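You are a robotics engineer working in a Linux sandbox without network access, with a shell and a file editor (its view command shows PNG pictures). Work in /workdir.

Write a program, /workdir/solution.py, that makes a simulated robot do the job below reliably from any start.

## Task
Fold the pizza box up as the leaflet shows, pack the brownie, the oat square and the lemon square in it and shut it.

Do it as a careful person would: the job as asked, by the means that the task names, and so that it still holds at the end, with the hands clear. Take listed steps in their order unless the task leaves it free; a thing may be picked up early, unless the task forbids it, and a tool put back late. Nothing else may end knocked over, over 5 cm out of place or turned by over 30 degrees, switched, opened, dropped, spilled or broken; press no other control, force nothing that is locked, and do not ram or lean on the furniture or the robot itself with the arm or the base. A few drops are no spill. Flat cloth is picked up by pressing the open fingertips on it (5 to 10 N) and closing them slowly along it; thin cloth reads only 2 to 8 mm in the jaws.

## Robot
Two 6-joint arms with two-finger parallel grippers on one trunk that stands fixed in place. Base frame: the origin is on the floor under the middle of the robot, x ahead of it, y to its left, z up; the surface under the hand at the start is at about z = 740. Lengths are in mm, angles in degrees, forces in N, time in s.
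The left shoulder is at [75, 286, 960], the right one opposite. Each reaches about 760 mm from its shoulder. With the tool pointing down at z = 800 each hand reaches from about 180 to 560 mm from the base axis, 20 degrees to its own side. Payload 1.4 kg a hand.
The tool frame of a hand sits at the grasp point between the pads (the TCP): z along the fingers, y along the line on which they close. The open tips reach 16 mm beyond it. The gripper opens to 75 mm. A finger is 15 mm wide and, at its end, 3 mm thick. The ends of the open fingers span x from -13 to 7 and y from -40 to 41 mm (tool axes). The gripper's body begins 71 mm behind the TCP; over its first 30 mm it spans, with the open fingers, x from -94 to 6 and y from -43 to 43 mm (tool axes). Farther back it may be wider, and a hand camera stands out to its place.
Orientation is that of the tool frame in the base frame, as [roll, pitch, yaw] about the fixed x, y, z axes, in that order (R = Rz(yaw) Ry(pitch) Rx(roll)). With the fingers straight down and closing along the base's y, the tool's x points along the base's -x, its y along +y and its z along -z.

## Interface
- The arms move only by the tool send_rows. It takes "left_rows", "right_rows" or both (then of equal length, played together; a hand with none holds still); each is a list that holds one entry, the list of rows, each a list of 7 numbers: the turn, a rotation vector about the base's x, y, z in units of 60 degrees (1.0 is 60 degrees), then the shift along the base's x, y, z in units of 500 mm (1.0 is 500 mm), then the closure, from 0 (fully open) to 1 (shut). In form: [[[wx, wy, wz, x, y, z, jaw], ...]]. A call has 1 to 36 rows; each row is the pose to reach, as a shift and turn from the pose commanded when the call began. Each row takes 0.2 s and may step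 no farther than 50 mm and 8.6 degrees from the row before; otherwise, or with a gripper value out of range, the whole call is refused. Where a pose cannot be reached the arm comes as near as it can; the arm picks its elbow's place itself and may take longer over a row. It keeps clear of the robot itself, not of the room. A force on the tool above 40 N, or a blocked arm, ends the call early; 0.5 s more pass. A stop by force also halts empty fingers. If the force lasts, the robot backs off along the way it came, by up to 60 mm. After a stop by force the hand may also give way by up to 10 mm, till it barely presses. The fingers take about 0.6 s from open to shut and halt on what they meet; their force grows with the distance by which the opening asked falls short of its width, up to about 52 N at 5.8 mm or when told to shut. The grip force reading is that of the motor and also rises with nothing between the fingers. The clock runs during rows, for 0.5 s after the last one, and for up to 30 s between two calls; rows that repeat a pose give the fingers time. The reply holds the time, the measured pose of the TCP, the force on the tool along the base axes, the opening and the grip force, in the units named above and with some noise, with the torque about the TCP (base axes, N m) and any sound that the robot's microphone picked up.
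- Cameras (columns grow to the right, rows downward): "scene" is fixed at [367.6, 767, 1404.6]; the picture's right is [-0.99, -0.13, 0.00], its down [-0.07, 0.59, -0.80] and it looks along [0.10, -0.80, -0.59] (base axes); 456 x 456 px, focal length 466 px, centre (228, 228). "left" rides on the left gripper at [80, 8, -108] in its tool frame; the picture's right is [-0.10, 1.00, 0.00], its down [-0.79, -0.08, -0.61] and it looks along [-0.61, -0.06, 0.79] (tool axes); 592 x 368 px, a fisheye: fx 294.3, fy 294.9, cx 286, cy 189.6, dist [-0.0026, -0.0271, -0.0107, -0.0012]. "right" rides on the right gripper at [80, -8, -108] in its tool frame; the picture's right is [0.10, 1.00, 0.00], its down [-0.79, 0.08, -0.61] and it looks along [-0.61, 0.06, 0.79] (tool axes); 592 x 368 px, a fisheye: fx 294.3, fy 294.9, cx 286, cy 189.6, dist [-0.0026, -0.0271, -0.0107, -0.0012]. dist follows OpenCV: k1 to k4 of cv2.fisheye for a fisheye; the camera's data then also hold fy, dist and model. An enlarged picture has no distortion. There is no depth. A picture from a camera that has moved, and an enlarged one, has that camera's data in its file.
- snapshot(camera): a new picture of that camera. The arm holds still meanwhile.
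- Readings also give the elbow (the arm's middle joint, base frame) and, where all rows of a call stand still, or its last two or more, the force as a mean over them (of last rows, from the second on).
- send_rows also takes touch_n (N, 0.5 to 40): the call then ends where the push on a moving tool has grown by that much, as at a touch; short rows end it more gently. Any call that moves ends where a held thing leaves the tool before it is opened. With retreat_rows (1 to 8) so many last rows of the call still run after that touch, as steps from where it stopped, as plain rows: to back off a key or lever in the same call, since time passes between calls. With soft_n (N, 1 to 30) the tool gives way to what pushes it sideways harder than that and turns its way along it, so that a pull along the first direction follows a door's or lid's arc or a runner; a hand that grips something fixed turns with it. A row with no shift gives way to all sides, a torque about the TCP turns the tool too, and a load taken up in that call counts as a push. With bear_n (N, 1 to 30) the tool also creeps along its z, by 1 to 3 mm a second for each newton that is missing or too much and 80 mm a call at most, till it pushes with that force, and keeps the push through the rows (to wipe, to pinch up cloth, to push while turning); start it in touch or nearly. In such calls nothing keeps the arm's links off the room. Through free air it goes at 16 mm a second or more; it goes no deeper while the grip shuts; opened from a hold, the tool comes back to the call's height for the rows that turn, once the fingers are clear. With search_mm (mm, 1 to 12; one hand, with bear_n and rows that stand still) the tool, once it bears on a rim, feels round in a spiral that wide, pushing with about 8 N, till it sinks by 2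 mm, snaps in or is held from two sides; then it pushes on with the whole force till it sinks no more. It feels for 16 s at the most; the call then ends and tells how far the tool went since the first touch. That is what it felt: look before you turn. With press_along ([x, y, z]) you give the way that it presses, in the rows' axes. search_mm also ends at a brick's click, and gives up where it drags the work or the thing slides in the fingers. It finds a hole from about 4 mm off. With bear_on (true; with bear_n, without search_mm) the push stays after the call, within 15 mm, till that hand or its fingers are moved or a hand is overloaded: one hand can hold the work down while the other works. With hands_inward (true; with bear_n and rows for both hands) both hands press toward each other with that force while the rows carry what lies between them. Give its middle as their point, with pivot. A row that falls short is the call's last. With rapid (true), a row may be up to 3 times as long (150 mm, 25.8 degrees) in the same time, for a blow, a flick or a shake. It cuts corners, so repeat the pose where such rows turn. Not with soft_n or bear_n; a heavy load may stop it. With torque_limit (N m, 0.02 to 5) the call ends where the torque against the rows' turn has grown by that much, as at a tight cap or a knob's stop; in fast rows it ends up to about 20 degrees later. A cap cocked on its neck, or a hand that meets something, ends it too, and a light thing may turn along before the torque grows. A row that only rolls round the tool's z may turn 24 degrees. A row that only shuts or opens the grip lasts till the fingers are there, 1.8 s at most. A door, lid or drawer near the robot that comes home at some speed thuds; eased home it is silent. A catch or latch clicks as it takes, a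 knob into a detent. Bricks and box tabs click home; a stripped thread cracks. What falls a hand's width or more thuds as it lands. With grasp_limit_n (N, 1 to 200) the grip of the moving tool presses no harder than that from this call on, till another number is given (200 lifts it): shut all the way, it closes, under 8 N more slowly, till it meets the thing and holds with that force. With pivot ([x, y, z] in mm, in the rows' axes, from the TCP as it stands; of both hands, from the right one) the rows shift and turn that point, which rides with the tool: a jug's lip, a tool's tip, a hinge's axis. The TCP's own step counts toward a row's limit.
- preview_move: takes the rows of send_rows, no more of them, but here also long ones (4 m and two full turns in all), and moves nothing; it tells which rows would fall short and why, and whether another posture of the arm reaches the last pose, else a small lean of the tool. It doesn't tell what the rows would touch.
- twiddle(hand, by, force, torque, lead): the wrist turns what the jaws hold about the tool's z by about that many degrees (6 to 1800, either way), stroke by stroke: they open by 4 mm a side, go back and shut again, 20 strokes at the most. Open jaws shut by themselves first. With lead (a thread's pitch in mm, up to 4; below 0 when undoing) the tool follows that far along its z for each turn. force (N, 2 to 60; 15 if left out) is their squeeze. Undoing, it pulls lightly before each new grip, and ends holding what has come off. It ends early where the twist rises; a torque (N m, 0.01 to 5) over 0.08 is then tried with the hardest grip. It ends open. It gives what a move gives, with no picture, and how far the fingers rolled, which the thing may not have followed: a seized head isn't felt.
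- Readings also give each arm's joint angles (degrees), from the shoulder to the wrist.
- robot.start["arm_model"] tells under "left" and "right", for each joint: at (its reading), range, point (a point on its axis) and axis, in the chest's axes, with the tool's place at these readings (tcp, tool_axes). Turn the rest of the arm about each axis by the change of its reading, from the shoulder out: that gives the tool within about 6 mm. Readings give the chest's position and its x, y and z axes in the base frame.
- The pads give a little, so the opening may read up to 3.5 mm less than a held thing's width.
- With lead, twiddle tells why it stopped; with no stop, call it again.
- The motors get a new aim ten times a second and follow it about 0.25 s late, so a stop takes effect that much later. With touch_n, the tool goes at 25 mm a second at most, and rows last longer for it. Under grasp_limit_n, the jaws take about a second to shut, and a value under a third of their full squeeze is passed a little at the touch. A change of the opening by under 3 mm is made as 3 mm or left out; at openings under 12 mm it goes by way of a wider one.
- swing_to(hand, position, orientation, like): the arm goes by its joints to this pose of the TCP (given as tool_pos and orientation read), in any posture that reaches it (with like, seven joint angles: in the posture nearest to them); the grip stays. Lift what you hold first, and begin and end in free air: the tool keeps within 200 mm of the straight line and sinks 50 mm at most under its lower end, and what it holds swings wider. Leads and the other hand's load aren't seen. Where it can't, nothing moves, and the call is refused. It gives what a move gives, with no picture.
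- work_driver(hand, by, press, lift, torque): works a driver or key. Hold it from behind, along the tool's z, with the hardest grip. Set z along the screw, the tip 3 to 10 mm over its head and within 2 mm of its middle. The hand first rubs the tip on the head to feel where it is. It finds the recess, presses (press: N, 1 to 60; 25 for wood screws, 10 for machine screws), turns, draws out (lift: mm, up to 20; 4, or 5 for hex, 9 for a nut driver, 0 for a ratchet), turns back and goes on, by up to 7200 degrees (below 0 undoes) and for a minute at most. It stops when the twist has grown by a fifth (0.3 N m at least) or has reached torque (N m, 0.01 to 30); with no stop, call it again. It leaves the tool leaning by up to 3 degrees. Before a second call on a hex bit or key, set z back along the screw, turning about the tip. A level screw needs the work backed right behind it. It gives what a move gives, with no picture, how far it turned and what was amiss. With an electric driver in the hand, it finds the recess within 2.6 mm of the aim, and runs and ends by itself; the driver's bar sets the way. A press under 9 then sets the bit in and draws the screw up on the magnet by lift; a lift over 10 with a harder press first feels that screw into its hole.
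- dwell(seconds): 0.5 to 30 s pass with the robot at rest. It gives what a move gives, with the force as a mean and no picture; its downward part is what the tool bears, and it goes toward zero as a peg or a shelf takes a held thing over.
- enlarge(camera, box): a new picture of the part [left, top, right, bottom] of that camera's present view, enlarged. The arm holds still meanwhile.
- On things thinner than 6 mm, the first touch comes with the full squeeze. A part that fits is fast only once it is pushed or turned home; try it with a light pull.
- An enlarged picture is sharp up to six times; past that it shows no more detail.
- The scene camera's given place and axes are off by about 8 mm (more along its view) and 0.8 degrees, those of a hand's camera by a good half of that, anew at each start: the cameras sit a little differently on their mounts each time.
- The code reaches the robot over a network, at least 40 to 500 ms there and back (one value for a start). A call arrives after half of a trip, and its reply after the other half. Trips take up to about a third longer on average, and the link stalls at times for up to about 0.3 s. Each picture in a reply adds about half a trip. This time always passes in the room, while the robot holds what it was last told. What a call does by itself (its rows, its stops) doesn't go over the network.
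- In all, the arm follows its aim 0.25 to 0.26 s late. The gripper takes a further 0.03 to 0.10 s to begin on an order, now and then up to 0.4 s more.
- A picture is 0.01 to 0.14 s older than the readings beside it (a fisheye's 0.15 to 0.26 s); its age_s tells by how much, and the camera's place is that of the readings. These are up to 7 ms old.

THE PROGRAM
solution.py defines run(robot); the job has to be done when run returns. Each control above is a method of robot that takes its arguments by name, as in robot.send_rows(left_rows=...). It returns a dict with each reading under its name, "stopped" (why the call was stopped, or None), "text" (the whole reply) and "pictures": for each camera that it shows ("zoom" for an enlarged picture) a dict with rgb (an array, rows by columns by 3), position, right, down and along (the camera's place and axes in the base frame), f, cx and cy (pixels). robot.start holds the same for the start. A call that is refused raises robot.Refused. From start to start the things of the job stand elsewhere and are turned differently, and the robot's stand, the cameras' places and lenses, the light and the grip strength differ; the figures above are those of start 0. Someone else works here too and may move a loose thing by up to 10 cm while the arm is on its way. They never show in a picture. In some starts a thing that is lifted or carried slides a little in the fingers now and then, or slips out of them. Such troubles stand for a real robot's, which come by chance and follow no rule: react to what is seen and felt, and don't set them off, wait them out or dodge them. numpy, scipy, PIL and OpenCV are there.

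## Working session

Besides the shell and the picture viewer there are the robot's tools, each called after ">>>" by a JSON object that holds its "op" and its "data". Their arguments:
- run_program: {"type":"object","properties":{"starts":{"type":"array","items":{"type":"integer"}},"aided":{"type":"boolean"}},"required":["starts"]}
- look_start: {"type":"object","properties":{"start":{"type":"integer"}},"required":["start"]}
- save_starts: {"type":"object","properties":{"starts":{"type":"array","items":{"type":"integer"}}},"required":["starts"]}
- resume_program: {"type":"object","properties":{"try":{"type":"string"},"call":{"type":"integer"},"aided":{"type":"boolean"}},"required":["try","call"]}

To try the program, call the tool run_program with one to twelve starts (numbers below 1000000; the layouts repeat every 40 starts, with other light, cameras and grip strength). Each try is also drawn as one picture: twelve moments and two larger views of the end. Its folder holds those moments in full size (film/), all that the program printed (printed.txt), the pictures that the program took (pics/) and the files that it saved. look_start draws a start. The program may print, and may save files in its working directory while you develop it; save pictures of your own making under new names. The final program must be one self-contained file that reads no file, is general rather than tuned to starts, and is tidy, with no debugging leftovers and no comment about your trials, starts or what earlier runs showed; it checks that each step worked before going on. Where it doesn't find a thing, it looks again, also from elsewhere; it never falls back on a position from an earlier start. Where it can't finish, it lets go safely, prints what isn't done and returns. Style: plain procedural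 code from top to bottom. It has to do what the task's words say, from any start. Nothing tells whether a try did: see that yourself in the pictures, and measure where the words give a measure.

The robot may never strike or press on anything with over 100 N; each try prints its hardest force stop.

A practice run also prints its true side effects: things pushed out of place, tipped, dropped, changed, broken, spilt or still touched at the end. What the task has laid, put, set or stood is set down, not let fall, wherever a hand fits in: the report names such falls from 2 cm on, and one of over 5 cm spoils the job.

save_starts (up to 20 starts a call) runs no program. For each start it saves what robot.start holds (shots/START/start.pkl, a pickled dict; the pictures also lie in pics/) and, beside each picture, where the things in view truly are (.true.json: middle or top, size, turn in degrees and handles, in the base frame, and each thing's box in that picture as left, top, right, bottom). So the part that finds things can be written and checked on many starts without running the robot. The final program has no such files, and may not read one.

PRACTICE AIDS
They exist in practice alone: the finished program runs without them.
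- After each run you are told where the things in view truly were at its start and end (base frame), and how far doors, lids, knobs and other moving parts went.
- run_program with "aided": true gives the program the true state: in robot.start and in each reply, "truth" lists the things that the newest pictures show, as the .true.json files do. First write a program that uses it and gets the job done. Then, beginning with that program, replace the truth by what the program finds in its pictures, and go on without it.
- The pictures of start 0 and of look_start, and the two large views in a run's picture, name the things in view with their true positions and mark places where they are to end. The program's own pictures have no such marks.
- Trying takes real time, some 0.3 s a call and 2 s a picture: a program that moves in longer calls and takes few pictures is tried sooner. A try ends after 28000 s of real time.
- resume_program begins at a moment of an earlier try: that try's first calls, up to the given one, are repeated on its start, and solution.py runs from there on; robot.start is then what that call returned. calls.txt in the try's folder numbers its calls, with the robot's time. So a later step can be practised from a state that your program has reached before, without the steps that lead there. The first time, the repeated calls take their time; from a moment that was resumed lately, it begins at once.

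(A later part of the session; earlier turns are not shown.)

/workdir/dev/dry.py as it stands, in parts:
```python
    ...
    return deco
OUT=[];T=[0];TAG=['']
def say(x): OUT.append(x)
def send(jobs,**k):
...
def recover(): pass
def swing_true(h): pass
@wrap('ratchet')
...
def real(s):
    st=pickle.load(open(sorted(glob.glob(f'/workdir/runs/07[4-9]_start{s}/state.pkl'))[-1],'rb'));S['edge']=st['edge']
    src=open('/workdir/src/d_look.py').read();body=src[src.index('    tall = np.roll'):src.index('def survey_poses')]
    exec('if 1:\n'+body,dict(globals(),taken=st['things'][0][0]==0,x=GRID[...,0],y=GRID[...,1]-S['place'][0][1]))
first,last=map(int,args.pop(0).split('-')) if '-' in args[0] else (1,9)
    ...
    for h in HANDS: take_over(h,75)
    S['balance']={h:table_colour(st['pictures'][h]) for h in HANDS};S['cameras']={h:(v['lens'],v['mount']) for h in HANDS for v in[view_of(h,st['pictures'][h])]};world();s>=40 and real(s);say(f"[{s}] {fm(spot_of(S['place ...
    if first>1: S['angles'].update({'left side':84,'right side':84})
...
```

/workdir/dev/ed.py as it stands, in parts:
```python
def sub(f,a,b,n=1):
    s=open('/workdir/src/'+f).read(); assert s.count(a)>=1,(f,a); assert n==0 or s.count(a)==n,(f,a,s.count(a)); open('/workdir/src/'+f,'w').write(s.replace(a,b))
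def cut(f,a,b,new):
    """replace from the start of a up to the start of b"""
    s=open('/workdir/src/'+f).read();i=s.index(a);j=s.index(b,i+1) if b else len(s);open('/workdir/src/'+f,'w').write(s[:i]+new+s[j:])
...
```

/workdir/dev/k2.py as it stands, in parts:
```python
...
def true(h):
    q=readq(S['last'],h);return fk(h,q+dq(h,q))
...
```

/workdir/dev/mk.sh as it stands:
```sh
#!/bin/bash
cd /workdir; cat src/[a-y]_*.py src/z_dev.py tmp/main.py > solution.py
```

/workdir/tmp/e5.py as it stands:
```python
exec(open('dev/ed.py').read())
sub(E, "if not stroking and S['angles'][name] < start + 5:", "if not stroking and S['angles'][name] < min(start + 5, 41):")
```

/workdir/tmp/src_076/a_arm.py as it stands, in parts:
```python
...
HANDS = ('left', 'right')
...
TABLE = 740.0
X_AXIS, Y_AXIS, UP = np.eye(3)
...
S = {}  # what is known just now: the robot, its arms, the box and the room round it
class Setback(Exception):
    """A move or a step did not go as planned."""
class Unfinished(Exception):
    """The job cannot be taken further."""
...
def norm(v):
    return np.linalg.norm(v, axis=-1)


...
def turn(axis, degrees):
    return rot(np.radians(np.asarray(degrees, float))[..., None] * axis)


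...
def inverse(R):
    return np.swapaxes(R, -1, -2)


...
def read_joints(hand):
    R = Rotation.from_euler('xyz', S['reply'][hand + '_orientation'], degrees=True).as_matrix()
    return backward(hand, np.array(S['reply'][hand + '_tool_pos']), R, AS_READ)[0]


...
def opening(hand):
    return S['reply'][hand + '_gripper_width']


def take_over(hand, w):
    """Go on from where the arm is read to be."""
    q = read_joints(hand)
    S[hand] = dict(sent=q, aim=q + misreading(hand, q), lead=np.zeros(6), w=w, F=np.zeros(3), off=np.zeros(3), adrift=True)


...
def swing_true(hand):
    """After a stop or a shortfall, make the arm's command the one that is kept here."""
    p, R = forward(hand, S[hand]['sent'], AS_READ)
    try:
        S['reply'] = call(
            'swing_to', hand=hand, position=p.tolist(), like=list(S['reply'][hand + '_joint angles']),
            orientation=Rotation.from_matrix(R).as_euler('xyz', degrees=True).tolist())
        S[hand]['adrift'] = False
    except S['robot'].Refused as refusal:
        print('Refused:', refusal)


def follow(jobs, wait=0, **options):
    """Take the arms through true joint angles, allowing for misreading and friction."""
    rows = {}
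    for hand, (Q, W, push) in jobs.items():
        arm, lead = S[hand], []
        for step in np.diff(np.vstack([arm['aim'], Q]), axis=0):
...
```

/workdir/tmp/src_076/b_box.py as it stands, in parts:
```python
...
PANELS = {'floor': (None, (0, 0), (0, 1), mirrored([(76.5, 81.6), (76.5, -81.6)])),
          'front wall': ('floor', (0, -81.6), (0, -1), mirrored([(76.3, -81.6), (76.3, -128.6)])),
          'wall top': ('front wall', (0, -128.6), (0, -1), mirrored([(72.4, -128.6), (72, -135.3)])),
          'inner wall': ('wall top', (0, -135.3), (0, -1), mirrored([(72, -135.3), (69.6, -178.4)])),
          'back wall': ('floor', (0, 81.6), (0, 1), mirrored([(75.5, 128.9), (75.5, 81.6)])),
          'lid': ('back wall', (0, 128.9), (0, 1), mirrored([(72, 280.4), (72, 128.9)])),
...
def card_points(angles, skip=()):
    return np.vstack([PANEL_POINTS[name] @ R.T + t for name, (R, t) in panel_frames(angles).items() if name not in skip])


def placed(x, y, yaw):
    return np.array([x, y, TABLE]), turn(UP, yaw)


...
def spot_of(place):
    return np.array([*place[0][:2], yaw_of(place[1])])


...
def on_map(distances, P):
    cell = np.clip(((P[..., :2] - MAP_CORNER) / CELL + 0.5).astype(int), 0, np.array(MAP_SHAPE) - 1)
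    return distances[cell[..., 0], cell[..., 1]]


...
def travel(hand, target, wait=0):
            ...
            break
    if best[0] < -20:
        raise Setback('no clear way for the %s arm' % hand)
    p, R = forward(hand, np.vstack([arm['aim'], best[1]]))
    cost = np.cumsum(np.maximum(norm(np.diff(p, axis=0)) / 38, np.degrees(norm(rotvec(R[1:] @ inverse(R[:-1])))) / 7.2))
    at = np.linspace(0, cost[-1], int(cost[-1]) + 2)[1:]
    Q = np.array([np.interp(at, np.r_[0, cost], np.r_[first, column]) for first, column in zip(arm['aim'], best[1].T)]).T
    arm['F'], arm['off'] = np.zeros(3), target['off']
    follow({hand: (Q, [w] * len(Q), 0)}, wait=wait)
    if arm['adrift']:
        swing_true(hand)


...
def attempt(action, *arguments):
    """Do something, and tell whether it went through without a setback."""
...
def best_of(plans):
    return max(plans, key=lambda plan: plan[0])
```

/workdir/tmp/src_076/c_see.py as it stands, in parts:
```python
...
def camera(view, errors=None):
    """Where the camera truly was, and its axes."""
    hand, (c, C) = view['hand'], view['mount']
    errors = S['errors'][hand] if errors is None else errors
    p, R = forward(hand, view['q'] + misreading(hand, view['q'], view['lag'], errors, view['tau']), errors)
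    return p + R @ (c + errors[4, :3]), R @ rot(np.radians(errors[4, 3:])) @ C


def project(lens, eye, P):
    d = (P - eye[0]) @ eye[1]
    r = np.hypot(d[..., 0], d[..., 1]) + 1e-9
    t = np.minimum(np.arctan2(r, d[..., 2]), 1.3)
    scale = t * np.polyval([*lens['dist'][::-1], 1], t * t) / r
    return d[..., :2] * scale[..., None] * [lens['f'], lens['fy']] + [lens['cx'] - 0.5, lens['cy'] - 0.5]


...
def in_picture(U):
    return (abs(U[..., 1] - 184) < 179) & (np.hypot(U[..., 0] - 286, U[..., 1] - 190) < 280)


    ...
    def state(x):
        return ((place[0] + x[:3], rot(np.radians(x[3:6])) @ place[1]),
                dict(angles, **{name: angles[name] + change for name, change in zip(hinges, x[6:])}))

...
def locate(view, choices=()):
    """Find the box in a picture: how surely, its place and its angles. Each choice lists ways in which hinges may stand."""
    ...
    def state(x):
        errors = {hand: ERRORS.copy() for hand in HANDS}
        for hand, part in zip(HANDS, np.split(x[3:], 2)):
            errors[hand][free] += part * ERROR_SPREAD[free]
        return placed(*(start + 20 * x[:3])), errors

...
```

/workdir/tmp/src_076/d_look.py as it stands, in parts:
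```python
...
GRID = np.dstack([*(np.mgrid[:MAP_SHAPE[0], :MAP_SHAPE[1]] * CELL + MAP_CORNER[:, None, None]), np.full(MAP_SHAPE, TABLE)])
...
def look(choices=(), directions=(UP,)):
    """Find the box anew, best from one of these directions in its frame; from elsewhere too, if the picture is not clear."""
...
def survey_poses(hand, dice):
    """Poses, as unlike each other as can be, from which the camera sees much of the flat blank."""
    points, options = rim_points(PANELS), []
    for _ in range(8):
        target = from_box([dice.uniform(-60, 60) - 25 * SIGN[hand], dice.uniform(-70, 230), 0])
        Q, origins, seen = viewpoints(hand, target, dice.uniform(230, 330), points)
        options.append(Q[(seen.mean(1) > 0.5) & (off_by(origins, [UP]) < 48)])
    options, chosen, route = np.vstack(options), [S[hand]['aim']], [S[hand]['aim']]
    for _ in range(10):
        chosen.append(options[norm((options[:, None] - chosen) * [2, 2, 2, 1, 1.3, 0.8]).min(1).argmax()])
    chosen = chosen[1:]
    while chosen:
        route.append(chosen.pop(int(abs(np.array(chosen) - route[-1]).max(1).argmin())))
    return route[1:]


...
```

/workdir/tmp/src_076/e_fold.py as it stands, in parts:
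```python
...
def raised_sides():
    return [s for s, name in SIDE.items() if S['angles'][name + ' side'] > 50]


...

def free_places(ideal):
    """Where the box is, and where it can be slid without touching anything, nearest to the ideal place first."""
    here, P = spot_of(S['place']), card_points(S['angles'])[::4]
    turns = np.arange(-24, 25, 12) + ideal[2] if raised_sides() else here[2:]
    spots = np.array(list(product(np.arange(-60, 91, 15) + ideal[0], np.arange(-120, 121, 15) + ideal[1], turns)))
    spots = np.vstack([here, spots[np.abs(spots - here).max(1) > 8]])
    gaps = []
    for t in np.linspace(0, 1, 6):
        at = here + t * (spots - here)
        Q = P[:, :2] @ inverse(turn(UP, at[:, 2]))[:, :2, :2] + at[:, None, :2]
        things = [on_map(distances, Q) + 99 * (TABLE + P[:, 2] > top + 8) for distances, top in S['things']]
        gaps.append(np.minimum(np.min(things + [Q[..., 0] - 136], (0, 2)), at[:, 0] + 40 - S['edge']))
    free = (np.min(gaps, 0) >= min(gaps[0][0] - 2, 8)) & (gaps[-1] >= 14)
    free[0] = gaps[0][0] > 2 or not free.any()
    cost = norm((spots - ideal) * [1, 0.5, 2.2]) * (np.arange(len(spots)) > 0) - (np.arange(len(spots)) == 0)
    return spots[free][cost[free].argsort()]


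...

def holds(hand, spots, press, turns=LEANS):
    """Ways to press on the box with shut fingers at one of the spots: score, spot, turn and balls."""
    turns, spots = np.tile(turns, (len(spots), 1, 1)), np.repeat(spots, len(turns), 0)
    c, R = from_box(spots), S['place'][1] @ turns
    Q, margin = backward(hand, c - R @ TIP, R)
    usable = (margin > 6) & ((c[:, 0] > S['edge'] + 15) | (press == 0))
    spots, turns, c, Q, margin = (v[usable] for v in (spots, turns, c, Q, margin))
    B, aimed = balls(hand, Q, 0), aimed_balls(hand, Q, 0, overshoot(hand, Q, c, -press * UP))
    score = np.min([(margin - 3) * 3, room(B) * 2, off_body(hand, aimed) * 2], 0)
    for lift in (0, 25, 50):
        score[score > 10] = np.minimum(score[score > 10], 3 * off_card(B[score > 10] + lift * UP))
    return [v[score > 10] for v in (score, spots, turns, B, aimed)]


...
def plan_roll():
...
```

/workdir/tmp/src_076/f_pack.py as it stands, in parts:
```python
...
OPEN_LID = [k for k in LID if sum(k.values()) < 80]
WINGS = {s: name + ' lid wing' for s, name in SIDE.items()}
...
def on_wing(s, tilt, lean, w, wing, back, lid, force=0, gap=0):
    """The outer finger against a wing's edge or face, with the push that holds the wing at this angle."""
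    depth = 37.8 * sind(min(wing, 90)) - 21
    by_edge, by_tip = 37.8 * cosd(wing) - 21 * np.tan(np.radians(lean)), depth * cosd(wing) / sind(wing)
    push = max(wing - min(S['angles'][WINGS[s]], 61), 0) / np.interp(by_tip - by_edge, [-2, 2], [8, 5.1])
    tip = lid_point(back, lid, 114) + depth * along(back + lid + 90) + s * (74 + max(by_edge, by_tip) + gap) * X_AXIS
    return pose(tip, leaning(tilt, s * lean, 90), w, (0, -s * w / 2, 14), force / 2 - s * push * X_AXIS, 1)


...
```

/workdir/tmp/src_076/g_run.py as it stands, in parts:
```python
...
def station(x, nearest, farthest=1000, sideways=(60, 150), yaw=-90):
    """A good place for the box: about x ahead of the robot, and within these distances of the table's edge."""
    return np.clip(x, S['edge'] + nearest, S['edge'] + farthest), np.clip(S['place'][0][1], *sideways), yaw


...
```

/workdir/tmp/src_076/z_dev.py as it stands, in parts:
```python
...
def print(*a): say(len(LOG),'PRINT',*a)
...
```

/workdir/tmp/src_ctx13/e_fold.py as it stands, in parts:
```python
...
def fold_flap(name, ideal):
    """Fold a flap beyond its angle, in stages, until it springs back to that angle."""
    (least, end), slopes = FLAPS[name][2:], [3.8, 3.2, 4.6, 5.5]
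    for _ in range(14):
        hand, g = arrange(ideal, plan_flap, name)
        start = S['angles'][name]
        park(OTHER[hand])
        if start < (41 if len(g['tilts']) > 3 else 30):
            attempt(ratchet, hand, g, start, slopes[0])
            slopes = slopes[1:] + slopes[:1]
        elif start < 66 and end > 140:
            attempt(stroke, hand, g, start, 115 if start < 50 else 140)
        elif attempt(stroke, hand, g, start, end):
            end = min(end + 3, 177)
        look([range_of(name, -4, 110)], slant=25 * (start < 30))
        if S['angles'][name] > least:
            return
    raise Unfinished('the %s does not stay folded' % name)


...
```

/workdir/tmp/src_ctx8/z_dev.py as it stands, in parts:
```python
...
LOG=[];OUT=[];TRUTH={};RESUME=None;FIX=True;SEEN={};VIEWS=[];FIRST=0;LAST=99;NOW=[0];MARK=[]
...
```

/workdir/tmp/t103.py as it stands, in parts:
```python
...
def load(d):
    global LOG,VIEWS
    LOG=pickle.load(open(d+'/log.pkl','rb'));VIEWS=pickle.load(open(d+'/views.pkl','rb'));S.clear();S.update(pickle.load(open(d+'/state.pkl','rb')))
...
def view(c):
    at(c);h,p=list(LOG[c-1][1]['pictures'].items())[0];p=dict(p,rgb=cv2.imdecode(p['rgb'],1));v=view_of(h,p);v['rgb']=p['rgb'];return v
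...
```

```bash
cd /workdir && for s in 200 224 229 202 218; do echo "== $s"; awk '/===== raising/{f=1} /===== packing/{f=0} f' runs/076_start$s/out.txt | grep -E ' \. r |planned|look.*bw' | cut -c1-70 | tr '\n' ';' | sed -E 's/ +\. r//g; s/ w0\.. \| //g' | cut -c1-600; echo; done
cat > tmp/t111.py <<'E'
exec(open('/workdir/tmp/t103.py').read().split("if __name__")[0])
import time
FINE=[{'back wall': a, 'lid': b} for a in range(0, 64, 3) for b in range(0, 50, 3) if a / 15 <= b < 2 * a + 5 and a+b<80]
print(len(FINE),len(OPEN_LID))
for d in sys.argv[1:]:
    load('runs/'+d);out=[]
    for V in [v for v in VIEWS if v['kind']=='locate' and len(v['choices'])==1 and 'back wall' in v['choices'][0][0]][:3]:
        v=view(V['call']);T=V['truth'];o=f"{T['back wall']['now']:.0f}/{T['lid']['now']:.0f}" if T and 'lid' in T and 'back wall' in T else '?'
        for ch in (OPEN_LID,FINE):
            S.update(V['state']);t=time.process_time();q,p,a=locate(v,[ch]);o+=f" {a['back wall']:.0f}/{a['lid']:.0f}q{100*q:.0f}"
        out.append(o)
    print(d,'; '.join(out),f'{time.process_time()-t:.1f}s',flush=True)
E
(timeout 100 python3 tmp/t111.py 075_start132 075_start126 075_start139 075_start108 074_start97 074_start99 > tmp/a.txt 2>&1 &); timeout 100 python3 tmp/t111.py 076_start200 076_start224 076_start229 076_start202 075_start138 075_start123; cat tmp/a.txt; grep -n "def locate" -A48 src/c_see.py
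```

```text
== 200
448 planned right score 21 n10 cpu2 t1269 387,133,-91;454 45,223,78 e-2,-2,0 F-0,-0,-0;456 45,188,121 e2,-3,-13 F-1,-1,2;457 45,139,149 e1,-6,-10 F-1,-1,2;458 45,86,159 e-0,-8,-8 F-1,-1,-0;459 45,34,150 e1,-4,-6 F-0,-2,-1;460 103,223,78 e2,-4,-12 F1,-0,0;464 look l q0.81 387,131,-93 bw36 l8;

== 224
481 planned right score 28 n5 cpu2 t1344 365,108,-91;487 45,223,78 e0,-1,3 F-1,1,-0;489 45,188,121 e3,1,-9 F-1,-1,2;490 45,139,149 e0,-1,-7 F-1,-1,2;491 45,86,159 e-0,-4,-4 F-1,-1,-1;492 45,34,150 e3,14,3 F-2,-4,-3;493 103,223,78 e1,-1,-9 F1,-1,-0;497 look l q0.73 367,107,-93 bw34 l8;

== 229
376 planned right score 30 n12 cpu2 t1005 365,107,-91;383 45,223,78 e-0,-1,-1 F-1,0,-1;385 45,188,121 e3,2,-9 F-1,-1,2;386 45,139,149 e0,-2,-5 F-1,-1,1;387 45,86,159 e-2,-7,-5 F-0,-1,-1;388 45,34,150 e-1,-2,-2 F-0,-2,-1;389 103,223,78 e3,-1,-8 F0,-0,0;393 look l q0.71 368,107,-92 bw31 l12;

== 202
403 planned right score 19 n3 cpu2 t1138 365,151,-90;410 45,223,78 e0,-1,1 F-2,1,-1;412 45,188,121 e3,1,-10 F-1,-1,1;413 45,139,149 e1,-2,-7 F-1,-1,2;414 45,86,159 e-0,-8,-7 F-0,-1,-1;415 45,34,150 e1,-2,-4 F-2,-1,-1;416 103,223,78 e3,-1,-7 F0,-0,1;420 look l q0.82 365,152,-90 bw36 l8;

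== 218
451 planned right score 28 n39 cpu3 t1224 396,180,-102;457 45,223,78 e-0,-1,1 F-1,0,-0;459 45,188,121 e6,0,-14 F-2,-1,1;460 45,139,149 e5,-3,-10 F-2,-1,1;461 45,86,159 e1,-9,-8 F-1,-1,-0;462 45,34,150 e1,-5,-9 F0,-2,-1;463 103,223,78 e0,-2,-8 F2,-1,1;467 look l q0.72 406,177,-100 bw37 l13;

217 73
076_start200 ? 36/8q81 37/6q81; ? 36/8q77 35/9q77; ? 34/8q75 35/6q77 2.1s
076_start224 ? 34/8q73 35/6q73; ? 30/12q76 33/9q77; ? 30/12q75 37/3q78 2.7s
076_start229 ? 31/12q71 32/12q71; ? 32/12q78 39/3q78; ? 31/12q77 36/6q76 2.5s
076_start202 ? 36/8q82 38/6q83; ? 36/8q77 36/9q80; ? 36/8q82 33/12q83 2.2s
075_start138 26/29 23/32q71 21/34q71; 26/29 24/31q70 23/32q70; 25/28 20/33q71 22/32q71 2.4s
075_start123 37/10 36/12q81 43/3q75; 37/10 36/12q84 37/11q83; 36/10 35/12q80 35/12q81 2.1s
217 73
075_start132 36/4 34/8q76 33/9q74; 36/4 34/8q71 37/3q71; 35/4 29/12q68 34/6q74 3.3s
075_start126 36/10 36/12q80 36/12q80; 36/10 35/12q74 35/12q74; 36/9 37/8q74 38/6q74 2.2s
075_start139 35/9 36/8q78 38/6q78; 35/9 36/8q76 36/9q77; 34/8 36/8q77 39/3q75 2.7s
075_start108 37/11 37/12q80 42/6q76; 37/11 36/12q71 39/9q71; 37/11 37/12q82 37/12q82 2.3s
074_start97 35/9 36/8q74 40/3q74; 35/9 36/8q79 35/9q78; 34/9 35/8q71 39/3q71 2.1s
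074_start99 35/9 35/8q73 39/3q74; 35/9 36/8q81 39/3q77; 34/8 35/8q68 36/6q71 5.9s
252:def locate(view, choices=()):
253-    """Find the box in a picture: how surely, its place and its angles. Each choice lists ways in which hinges may stand."""
254-    doubtful = descendants([name for options in choices for name in options[0]])
255-    known, before, results = [name for name in PANELS if name not in doubtful], S['place'], []
256-    for far, names in product((False, True), (known, PANELS)[:1 + bool(doubtful)]):
257-        start = search([view], before, S['angles'], names, 130, 36) if far else before
258-        S['place'] = fit(view, start, S['angles'], names)[0]
259-        results.append(settle(view, choices))
260-        if results[-1][0] > 0.7:
261-            break
262-    S['place'] = before
263-    return best_of(results)
264-
265-
266-def calibrate(views):
267-    """Fit the arms' errors and the blank's pose to the edge points found in pictures of the flat blank."""
268-    frames, start = panel_frames({}), spot_of(S['place'])
269-    free = ERROR_SPREAD > 0
270-
271-    def state(x):
272-        errors = {hand: ERRORS.copy() for hand in HANDS}
273-        for hand, part in zip(HANDS, np.split(x[3:], 2)):
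274-            errors[hand][free] += part * ERROR_SPREAD[free]
275-        return placed(*(start + 20 * x[:3])), errors
276-
277-    def residuals(x):
278-        place, errors = state(x)
279-        d = [misfit(view, camera(view, errors[view['hand']]), place, frames, view['edges']) for view in views]
280-        astray = [(forward(hand, Q_USUAL + misreading(hand, Q_USUAL, errors=errors[hand]), errors[hand])[0]
281-                   - forward(hand, Q_USUAL, AS_READ)[0]) / 4 for hand in HANDS]
282-        return np.concatenate([x] + astray + [v * np.sqrt(16 / len(v) / (1 + np.mean(v * v) / 9) ** 0.5) for v in d])
283-
284-    return state(least_squares(residuals, np.zeros(3 + 2 * free.sum()), max_nfev=12).x)
285-
286-
```

```bash
cd /workdir && cat > tmp/e6.py <<'E'
exec(open('dev/ed.py').read())
cut(E, "def free_places(ideal):", "def holds(hand, spots", '''def free_places(ideal, daring):
    """Where the box is, and where it can be slid without touching anything, nearest to the ideal place first.

    A daring search takes in wider turns, and places with less room round them.
    """
    here, P = spot_of(S['place']), card_points(S['angles'])[::4]
    turns = 12 * np.arange(-2 - 2 * daring, 3 + 2 * daring) if raised_sides() else [here[2] - ideal[2]]
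    spots = np.array(list(product(range(-60 - 15 * daring, 91, 15), range(-120, 121, 15), turns))) + ideal
    spots = np.vstack([here, spots[np.abs(spots - here).max(1) > 8]])
    gaps = []
    for t in np.linspace(0, 1, 6):
        at = here + t * (spots - here)
        Q = P[:, :2] @ inverse(turn(UP, at[:, 2]))[:, :2, :2] + at[:, None, :2]
        things = [on_map(distances, Q) + 99 * (TABLE + P[:, 2] > top + 8) for distances, top in S['things']]
        gaps.append(np.minimum(np.min(things + [Q[..., 0] - 136], (0, 2)), at[:, 0] + 40 - S['edge']))
    free = (np.min(gaps, 0) >= min(gaps[0][0] - 2, 8 - 5 * daring)) & (gaps[-1] >= 14 - 8 * daring)
    free[0] = gaps[0][0] > 2 or daring or not free.any()
    cost = norm((spots - ideal) * [1, 0.5, 2.2]) * (np.arange(len(spots)) > 0) - (np.arange(len(spots)) == 0)
    return spots[free][cost[free].argsort()]


def plans_at(spots, enough, planner, arguments):
    """Plan a step for one place of the box after another, till a plan is good enough. The present place is preferred."""
    place, plans = S['place'], []
    for spot in spots:
        S['place'] = placed(*spot)
        here = norm(spot - spot_of(place)) < 1
        plan = planner(*arguments)
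        plans.append((plan[0] + 4 * here, here, spot, plan))
        if plan[0] > (enough if here else max(17 - len(plans) / 5, 5)):
            break
    S['place'] = place
    return plans


def arrange(ideal, planner, *arguments):
    """Plan a step, after sliding the box to a place that suits it, if need be."""
    for enough in (13, 8, 6, 5, 4, 3, 2, 0):
        plans = plans_at(free_places(ideal, False)[:60] if enough else [spot_of(S['place'])], enough, planner, arguments)
        if 0 < enough < 13 and best_of(plans)[0] < 5:
            plans += plans_at(free_places(ideal, True)[:170], enough, planner, arguments)
        _, here, spot, plan = best_of(plans)
        elsewhere = [other for _, stays, other, _ in plans if not stays]
        if plan[0] <= max(enough - 5, 0) and elsewhere:
            here, spot = False, elsewhere[0]
        if here and plan[0] > 0:
            return plan[1:]
        if here:
            break
        attempt(drag, spot)
        look()
    raise Unfinished('the arms do not reach the box')


''')
sub(G, "return np.clip(x, S['edge'] + nearest, S['edge'] + farthest), np.clip(S['place'][0][1], *sideways), yaw",
 "return np.array([np.clip(x, S['edge'] + nearest, S['edge'] + farthest), np.clip(S['place'][0][1], *sideways), yaw])")
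sub(A, '''        S[hand]['adrift'] = False
    except S['robot'].Refused as refusal:
        print('Refused:', refusal)
''', '''    except S['robot'].Refused as refusal:
        print('Refused:', refusal)
        return
    if S['reply']['stopped']:
        for each in HANDS:
            take_over(each, 0 if S[each]['w'] == 0 else opening(each))
        raise Setback(S['reply']['stopped'])
    S[hand]['adrift'] = False
''')
sub(B, """    follow({hand: (Q, [w] * len(Q), 0)}, wait=wait)
    if arm['adrift']:""", """    follow({hand: (Q, [w] * len(Q), 0)}, wait=wait)
    if arm['adrift'] or np.degrees(abs(arm['sent'] - read_joints(hand))).max() > 2.4:""")
sub(F, "push = max(wing - min(S['angles'][WINGS[s]], 61), 0) /", "rest = min(np.mean([S['angles'][name] for name in WINGS.values()]), 61)  # unequal pushes would shift the box\n    push = max(wing - rest, 0) /")
sub(F, "    for _ in range(8):\n        pressed", "    for _ in range(14):\n        pressed")
E
python3 tmp/e6.py && sed -n '/^def swing_true/,/^def follow/p' src/a_arm.py && sed -i "s/S\['edge'\]=st\['edge'\]/S['edge']=st['edge'];S['errors']=st['errors']/; s/^def swing_true(h): pass/def swing_true(h): pass\ndef read_joints(h): return S[h]['sent'] if h in S else _rj(h)/; s/^OUT=\[\];T=\[0\]/_rj=read_joints;OUT=[];T=[0]/" dev/dry.py && (timeout 400 python3 dev/dry.py 1-7 213 > tmp/dryA.txt 2>&1 &) ; timeout 400 python3 dev/dry.py 1-7 217 > tmp/dryB.txt 2>&1; sleep 20; cut -c1-1500 tmp/dryA.txt tmp/dryB.txt
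```

```text
def swing_true(hand):
    """After a stop or a shortfall, make the arm's command the one that is kept here."""
    p, R = forward(hand, S[hand]['sent'], AS_READ)
    try:
        S['reply'] = call(
            'swing_to', hand=hand, position=p.tolist(), like=list(S['reply'][hand + '_joint angles']),
            orientation=Rotation.from_matrix(R).as_euler('xyz', degrees=True).tolist())
    except S['robot'].Refused as refusal:
        print('Refused:', refusal)
        return
    if S['reply']['stopped']:
        for each in HANDS:
            take_over(each, 0 if S[each]['w'] == 0 else opening(each))
        raise Setback(S['reply']['stopped'])
    S[hand]['adrift'] = False


def follow(jobs, wait=0, **options):
[217] 313,240,-108 e164 |1 drag>339,240,-108 |2 drag>370,205,-75 drag>370,115,-63 ear(-1, -1):l7/n112 drag>385,205,-75 ear(1, 1):l10/n23 |3 |4 drag>242,205,-90 |5 drag>365,150,-90 |6 |7  t1175 cpu37
```

```bash
cd /workdir && cat > tmp/t112.py <<'E'
exec(open('/workdir/tmp/t103.py').read().split("if __name__")[0])
for s in (200,202,205,207,222,224,229,231,235,218):
    load(f'runs/076_start{s}');D=[]
    for c in range(2,len(LOG)):
        if LOG[c-1][0]=='snapshot' and LOG[c-1][2]:
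            at(c);D.append([np.degrees(abs(S[h]['sent']-read_joints(h))).max()*(not S[h]['F'].any()) for h in HANDS])
    D=np.array(D);print(s,len(D),'over2.4',(D>2.4).sum(0),'over1.8',(D>1.8).sum(0),D.max(0).round(1))
E
python3 tmp/t112.py; awk '$1>=349 && $1<=371' runs/076_start218/out.txt | cut -c1-130
```

```text
200 143 over2.4 [0 0] over1.8 [0 1] [1.6 1.8]
202 111 over2.4 [0 0] over1.8 [1 0] [2.2 1.4]
205 111 over2.4 [0 0] over1.8 [0 0] [1.7 1.6]
207 121 over2.4 [0 0] over1.8 [0 0] [1.3 1.7]
222 144 over2.4 [0 1] over1.8 [2 1] [2.  2.6]
224 155 over2.4 [0 1] over1.8 [0 1] [1.7 2.7]
229 131 over2.4 [0 0] over1.8 [0 1] [1.4 1.9]
231 105 over2.4 [0 0] over1.8 [1 0] [1.9 1.8]
235 121 over2.4 [0 0] over1.8 [0 1] [1.5 2.4]
218 181 over2.4 [65  0] over1.8 [95  2] [10.4  2.2]
349 look l q0.62 262,187,-88 llw47
349 => plan_flap left lid wing 51 False
349 planned left score 21 n1 cpu1 t938 262,187,-88
351 glance l ok -1,-1,0
352   . l -91,215,2 e-0,-3,-3 F1,2,-18 w50.8 | 
353   . l -65,215,3 e-3,-3,-3 F3,2,-17 w36.0 | 
354   . l -65,215,3 e3,-3,-2 F3,2,-17 w22.0 | 
355   . l -64,215,3 e0,4,-5 F2,1,-12 w20.5 | 
356 PRINT Setback: stopped in row 2 (left hand): the force on the tool passed its limit at 40 N (the readings are from after the s
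357   . l -75,235,74 e7,6,-19 F-0,-3,5 w66.7 | 
361 look l q0.69 282,187,-89 llw59
361 => plan_flap lid flap 51 True
361 planned left score 18 n1 cpu1 t966 282,187,-89
363 glance l ok 3,-0,-0
364   . l 25,300,2 e-1,-13,-3 F1,2,-16 w50.5 | 
365 PRINT Setback: stopped in row 9 (left hand): the force on the tool passed its limit at 40 N (the readings are from after the s
367   . l 26,312,44 e2,16,10 F-2,-5,5 w75.0 | 
371 look l q0.73 284,190,-90 lf0
371 => plan_flap lid flap 51 True
371 planned left score 16 n1 cpu1 t986 284,190,-90
```

```bash
cd /workdir && sleep 15; cut -c1-1500 tmp/dryA.txt; pgrep -f dry.py
```

```text
22015
22018
```

```bash
cd /workdir && cat src/[a-y]_*.py > tmp/clean.py && python3 - <<'E'
import ast,re,collections
src=open('/workdir/tmp/clean.py').read();t=ast.parse(src)
loads=collections.Counter(n.id for n in ast.walk(t) if isinstance(n,ast.Name) and isinstance(n.ctx,ast.Load))
for n in t.body:
    names=[n.name] if isinstance(n,(ast.FunctionDef,ast.ClassDef)) else [x.id for tt in getattr(n,'targets',[]) for x in ast.walk(tt) if isinstance(x,ast.Name)] if isinstance(n,ast.Assign) else [a.asname or a.name for a in n.names] if isinstance(n,(ast.Import,ast.ImportFrom)) else []
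    for x in names:
        if not loads[x]: print('unused global',x)
for f in ast.walk(t):
    if isinstance(f,ast.FunctionDef):
        L={n.id for n in ast.walk(f) if isinstance(n,ast.Name) and isinstance(n.ctx,ast.Load)}
        St={n.id for n in ast.walk(f) if isinstance(n,ast.Name) and isinstance(n.ctx,ast.Store)}|{a.arg for a in f.args.args}
        if St-L-{'_'}: print(f.name,St-L-{'_'})
print(max(map(len,src.split('\n'))),len(src.split('\n')),[i for i,l in enumerate(src.split('\n')) if len(l)>135])
print(re.findall(r'.*(?:open\(|pickle|truth|print\().*',src))
E
sleep 30; cut -c1-1500 tmp/dryA.txt
```

```text
unused global run
143 2081 [1249, 1349, 1789, 1843]
["        print('Refused:', refusal)", "        print('Setback:', setback)", "            print('Stopped because %s. Not done: %s.' % (reason, ', '.join(name for name, _ in STEPS[n:])))"]
```

```bash
cd /workdir && timeout 100 python3 dev/dry.py 1-3 222 229 2>&1 | cut -c1-700; cut -c1-1500 tmp/dryA.txt
```

```text
[222] 295,7,-78 e180 |1 drag>400,75,-78 |2 drag>385,60,-111 ear(-1, -1):l21/n26 |3 drag>400,100,-90 t510 cpu30
```

```bash
cd /workdir && cut -c1-1500 tmp/dryA.txt; pkill -f dry.py; sed -i 's/^def say(x): OUT.append(x)/def say(x): OUT.append(x);os.environ.get("LIVE") and (sys.stdout.write(f"{x} [{time.process_time():.0f}] "),sys.stdout.flush())/' dev/dry.py; (LIVE=1 timeout 75 python3 dev/dry.py -v 1-3 213 > tmp/dryA.txt 2>&1 &); LIVE=1 timeout 75 python3 dev/dry.py -v 1-3 229 2>&1 | cut -c1-1500; echo; cut -c1-1500 tmp/dryA.txt
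```

```text
[229] 326,95,-100 e172 [1] |1 [1] flap('left side', 48, True, []):l21/n2 [1] flap('left side', 48, np.True_, []):l21/n2 [1] flap('left side', 48, np.True_, []):l21/n2 [2] flap('left side', 48, np.True_, []):l21/n2 [2] flap('right side', 48, True, []):l24/n2 [2] flap('right side', 48, np.True_, []):l24/n2 [3] flap('right side', 48, np.True_, []):l24/n2 [3] flap('right side', 48, np.True_, []):l24/n2 [4] |2 [4] drag>340,50,-99 [9] ear(-1, -1):l11/n35 [10] drag>370,55,-75 [30] ear(1, -1):r14/n23 [32] drag>355,85,-99 [34] ear(-1, 1):l28/n10 [35] ear(1, 1):r13/n2 [36] |3 [37] drag>355,115,-114 [39] tip:l29/n39 [39] drag>385,130,-90 [71] roll:r10/n62 [72] [229] 326,95,-100 e172 |1 flap('left side', 48, True, []):l21/n2 flap('left side', 48, np.True_, []):l21/n2 flap('left side', 48, np.True_, []):l21/n2 flap('left side', 48, np.True_, []):l21/n2 flap('right side', 48, True, []):l24/n2 flap('right side', 48, np.True_, []):l24/n2 flap('right side', 48, np.True_, []):l24/n2 flap('right side', 48, np.True_, []):l24/n2 |2 drag>340,50,-99 ear(-1, -1):l11/n35 drag>370,55,-75 ear(1, -1):r14/n23 drag>355,85,-99 ear(-1, 1):l28/n10 ear(1, 1):r13/n2 |3 drag>355,115,-114 tip:l29/n39 drag>385,130,-90 roll:r10/n62 t536 cpu72

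[213] 309,126,-96 e164 [1] |1 [1] drag>339,126,-96 [1] flap('left side', 48, True, []):l24/n3 [1] flap('left side', 48, np.True_, []):l24/n2 [2] flap('left side', 48, np.True_, []):l24/n2 [2] flap('left side', 48, np.True_, []):l24/n2 [2] flap('right side', 48, True, []):l21/n2 [3] flap('right side', 48, np.True_, []):l21/n2 [3] flap('right side', 48, np.True_, []):l21/n2 [4] flap('right side', 48, np.True_, []):l21/n2 [5] |2 [5] drag>355,171,-123 [10] ear(-1, -1):l26/n15 [11] drag>340,130,-99 [18] drag>370,160,-123 [35] ear(1, -1):l9/n108 [36] drag>340,235,-123 [37] ear(-1, 1):l14/n18 [38] drag>340,130,-99 [39] ear(1, 1):r20/n4 [41] |3 [41] drag>340,145,-114 [42] tip:l20/n11 [43] drag>340,115,-90 [50] 
```

```bash
cd /workdir && for r in 074_start93 074_start97 076_start229; do awk '/===== locking/{f=1} /===== creasing/{f=0} f' runs/$r/out.txt | grep -E 'planned|drag|=>|Unf' | sed -E 's/^[0-9]+ //; s/ cpu[0-9]+ t[0-9]+//' | tr '\n' ';' | cut -c1-700; echo; done
cat > tmp/t113.py <<'E'
exec(open('/workdir/tmp/t103.py').read().split("if __name__")[0])
import time
load('runs/076_start213');S['angles'].update({n:87 for n in PANELS if 'ear' in n});S['angles']['front wall']=15
P=card_points(S['angles'])[::4]
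spots=np.array(list(product(range(325,461,15),range(70,281,15),range(-138,-38,12))),float)
Q = P[:, :2] @ inverse(turn(UP, spots[:, 2]))[:, :2, :2] + spots[:, None, :2]
things = [on_map(distances, Q) + 99 * (TABLE + P[:, 2] > top + 8) for distances, top in S['things']]
gap=np.min(things + [Q[..., 0] - 136], (0, 2));ok=gap>5;print(ok.sum(),(gap>=14).sum());t=time.time()
out=[]
for spot,g in list(zip(spots[ok],gap[ok]))[::-1][int(sys.argv[1])::2]:
    S['place']=placed(*spot);p=plan_roll()
    out.append((p[0],f"{spot[0]:.0f},{spot[1]:.0f},{spot[2]:.0f} g{g:.0f}:{p[1][0] if len(p)>1 else ''}{p[0]:.0f}"))
    if time.time()-t>35: print('cut at',spot);break
print(len(out),'; '.join(o[1] for o in sorted(out)[::-1][:16]),time.time()-t)
E
(python3 tmp/t113.py 0 > tmp/a.txt 2>&1 &); python3 tmp/t113.py 1; sleep 1; cat tmp/a.txt
```

```text
=> plan_tip;drag 341,128,-99 -> 370,158,-66;planned left score 29 n8 370,159,-66;=> plan_roll;planned right score 18 n1 365,157,-66;

=> plan_tip;planned left score 29 n1 403,256,-86;=> plan_roll;planned right score 26 n1 403,255,-86;

=> plan_tip;drag 344,68,-98 -> 355,115,-114;planned left score 28 n40 350,111,-114;=> plan_roll;drag 350,116,-115 -> 385,130,-90;planned right score 12 n61 387,126,-91;

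110 50
55 340,130,-54 g12:r6; 415,220,-138 g8:-99; 415,190,-138 g8:-99; 400,250,-138 g14:-99; 400,220,-138 g24:-99; 400,190,-138 g14:-99; 385,250,-138 g11:-99; 385,220,-138 g22:-99; 385,190,-138 g6:-99; 370,235,-126 g17:-99; 370,220,-126 g20:-99; 370,205,-126 g16:-99; 370,175,-126 g16:-99; 355,250,-126 g16:-99; 355,235,-126 g26:-99; 355,220,-126 g34:-99 17.253209114074707
```

```bash
cd /workdir && cat tmp/a.txt; python3 - <<'E'
import pickle,glob,numpy as np,json
for d in ['070_start13','071_start53','074_start93','076_start213','074_start97','076_start217','075_start109','076_start229','075_start104','076_start224']:
    try: st=pickle.load(open(f'/workdir/runs/{d}/state.pkl','rb'))
    except Exception as e: print(d,e);continue
    T=st['things'][0][0]==0
    print(d,st['edge'],[int(4*(140+T[140:,(y+700)//4].argmax())) for y in range(-60,341,20)])
for f in glob.glob('/workdir/shots/13/pics/*scene*.true.json'):
    J=json.load(open(f));J=J if isinstance(J,list) else J.get('things',J)
    print([t['name'] for t in J if 'pizza box ' not in t['name']])
    print([t for t in J if 'leaf' in t['name'] or 'card' in t['name']])
E
cat > tmp/t114.py <<'E'
exec(open('/workdir/tmp/t103.py').read().split("if __name__")[0])
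load('runs/076_start213');st=dict(S);T=S['things'][0][0]==0
cs=[c for c in range(1,47) if LOG[c-1][0]=='snapshot'];ims=[]
for c in cs:
    v=view(c);S['errors']=st['errors'];eye=camera(v);P=GRID[150:200:1,150:270:1].reshape(-1,3);U=project(v['lens'],eye,P)
    ok=in_picture(U);ims.append((ok.mean(),c,v,U[ok&(T&~(cv2.erode(T.astype('u1'),np.ones((3,3)))>0))[150:200,150:270].ravel()]))
ims.sort(key=lambda x:-x[0]);out=[]
for _,c,v,U in ims[:4]:
    im=v['rgb'][...,::-1].copy()
    for u in U: cv2.circle(im,tuple(int(x) for x in u),1,(0,0,255),-1)
    out.append(im)
cv2.imwrite('tmp/v.png',np.vstack([np.hstack(out[:2]),np.hstack(out[2:])]))
E
python3 tmp/t114.py
```

```text
110 50
55 340,145,-54 g20:r13; 415,235,-138 g8:-99; 415,205,-138 g8:-99; 415,175,-138 g8:-99; 400,235,-138 g22:-99; 400,205,-138 g24:-99; 400,175,-138 g12:-99; 385,235,-138 g26:-99; 385,205,-138 g16:-99; 370,250,-138 g8:-99; 370,235,-138 g24:-99; 370,220,-138 g17:-99; 370,190,-126 g16:-99; 370,160,-126 g13:-99; 355,250,-138 g6:-99; 355,235,-138 g21:-99 19.14561414718628
070_start13 166.0 [680, 684, 684, 684, 684, 684, 688, 688, 688, 692, 692, 692, 692, 692, 696, 740, 836, 872, 868, 876, 876]
071_start53 166.0 [680, 680, 680, 684, 684, 684, 684, 688, 688, 688, 692, 692, 692, 692, 696, 752, 840, 872, 872, 876, 876]
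074_start93 164.0 [672, 676, 676, 676, 676, 676, 676, 680, 680, 680, 684, 684, 684, 684, 692, 764, 844, 864, 872, 872, 872]
076_start213 164.0 [672, 672, 676, 676, 676, 676, 676, 680, 680, 680, 680, 680, 680, 684, 696, 736, 780, 808, 848, 864, 872]
074_start97 164.0 [560, 560, 664, 664, 664, 664, 664, 664, 664, 664, 664, 676, 872, 872, 872, 872, 872, 868, 868, 868, 860]
076_start217 164.0 [560, 560, 660, 660, 660, 660, 660, 664, 664, 664, 664, 672, 872, 872, 868, 868, 868, 868, 868, 872, 868]
075_start109 164.0 [680, 680, 680, 680, 676, 872, 872, 872, 872, 868, 872, 872, 872, 868, 864, 868, 560, 560, 560, 560, 560]
076_start229 172.0 [680, 680, 680, 680, 680, 868, 868, 872, 876, 876, 876, 872, 868, 868, 872, 876, 560, 560, 560, 560, 560]
075_start104 164.0 [692, 692, 692, 692, 692, 700, 868, 868, 868, 868, 872, 872, 868, 864, 868, 868, 560, 560, 560, 560, 560]
076_start224 164.0 [692, 688, 688, 688, 692, 700, 868, 872, 872, 872, 872, 876, 872, 872, 880, 880, 560, 560, 560, 560, 560]
['pizza box', 'brownie', 'oat square', 'lemon square', 'serving board']
[]
```

View /workdir/tmp/v.png

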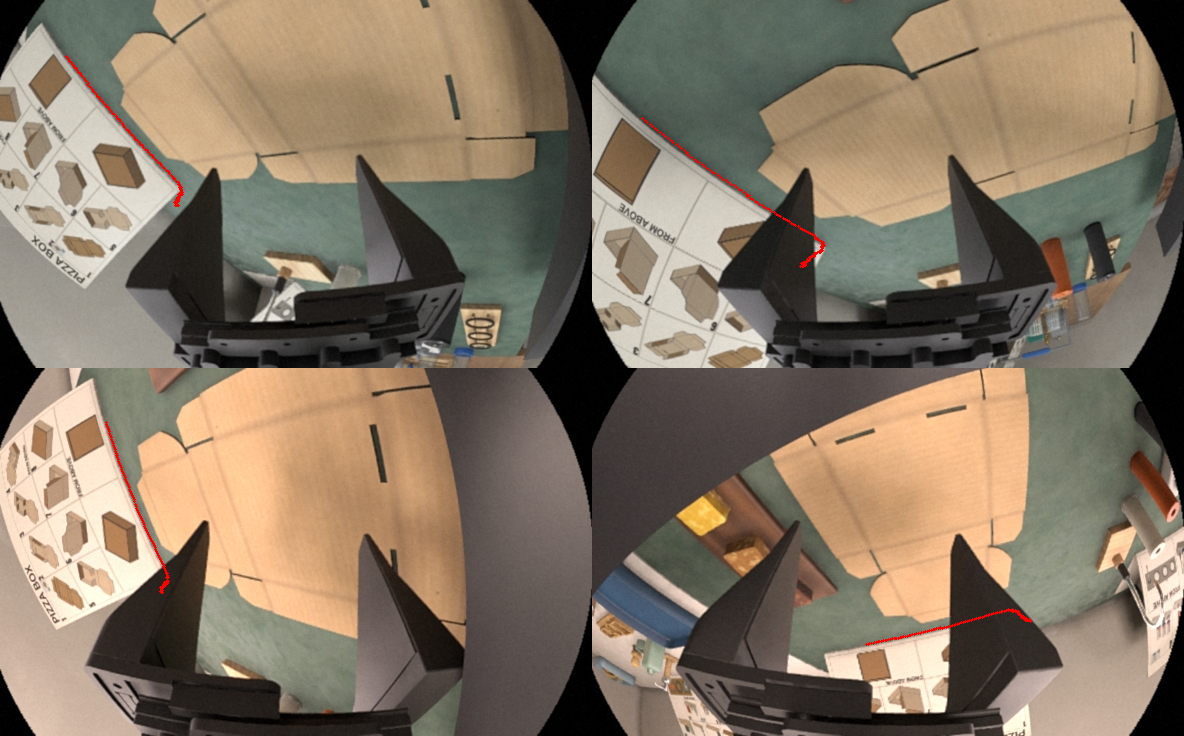

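```bash
cd /workdir && sed -i "s/;s>=40 and real(s);/;s>=40 and real(s);'AT' in os.environ and S.update(place=placed(*eval(os.environ['AT'])));/" dev/dry.py; (LIVE=1 AT=340,130,-99 timeout 170 python3 dev/dry.py -v 3-7 213 > tmp/dryA.txt 2>&1 &); timeout 100 python3 dev/dry.py 4-7 218 200 2>&1 | cut -c1-700; AT=365,100,-90 timeout 60 python3 dev/dry.py 5-7 224 2>&1 | cut -c1-700; sleep 20; cut -c1-1500 tmp/dryA.txt; echo
```

```text
[218] 446,228,-88 e280 |4 drag>260,228,-90 |5 drag>395,180,-102 raise:r27/n40 |6 |7 drag>430,150,-90  t682 cpu17
[200] 409,74,-52 e276 |4 drag>256,185,-90 drag>256,140,-90 flap('left lid wing', 32, False, []):l24/n9 |5 drag>391,125,-90 raise:r21/n11 |6 |7 drag>426,125,-90  t664 cpu20
[224] 365,100,-90 e164 |5 |6 ?pack_cake.travel:l room23 apart-22 ?pack_cakes.pack_cake:l room-6 apart-7 |7 drag>365,70,-90 wings:b18/n9  t260 cpu8
[213] 340,130,-99 e164 [1] |3 [1] drag>340,145,-114 [3] tip:l20/n11 [3] drag>340,115,-90 [12] drag>340,100,-90 [53] 
```

```bash
cd /workdir && pkill -f dev/dry.py; bash dev/mk.sh && python -c "import ast;ast.parse(open('solution.py').read())" && wc -l solution.py && grep -n "FIX" tmp/main.py | head -3; cp -r src tmp/src_077
```

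```text
2226 solution.py
1:LAST=7;TMAX=2300;GOON=();FIX=False
```

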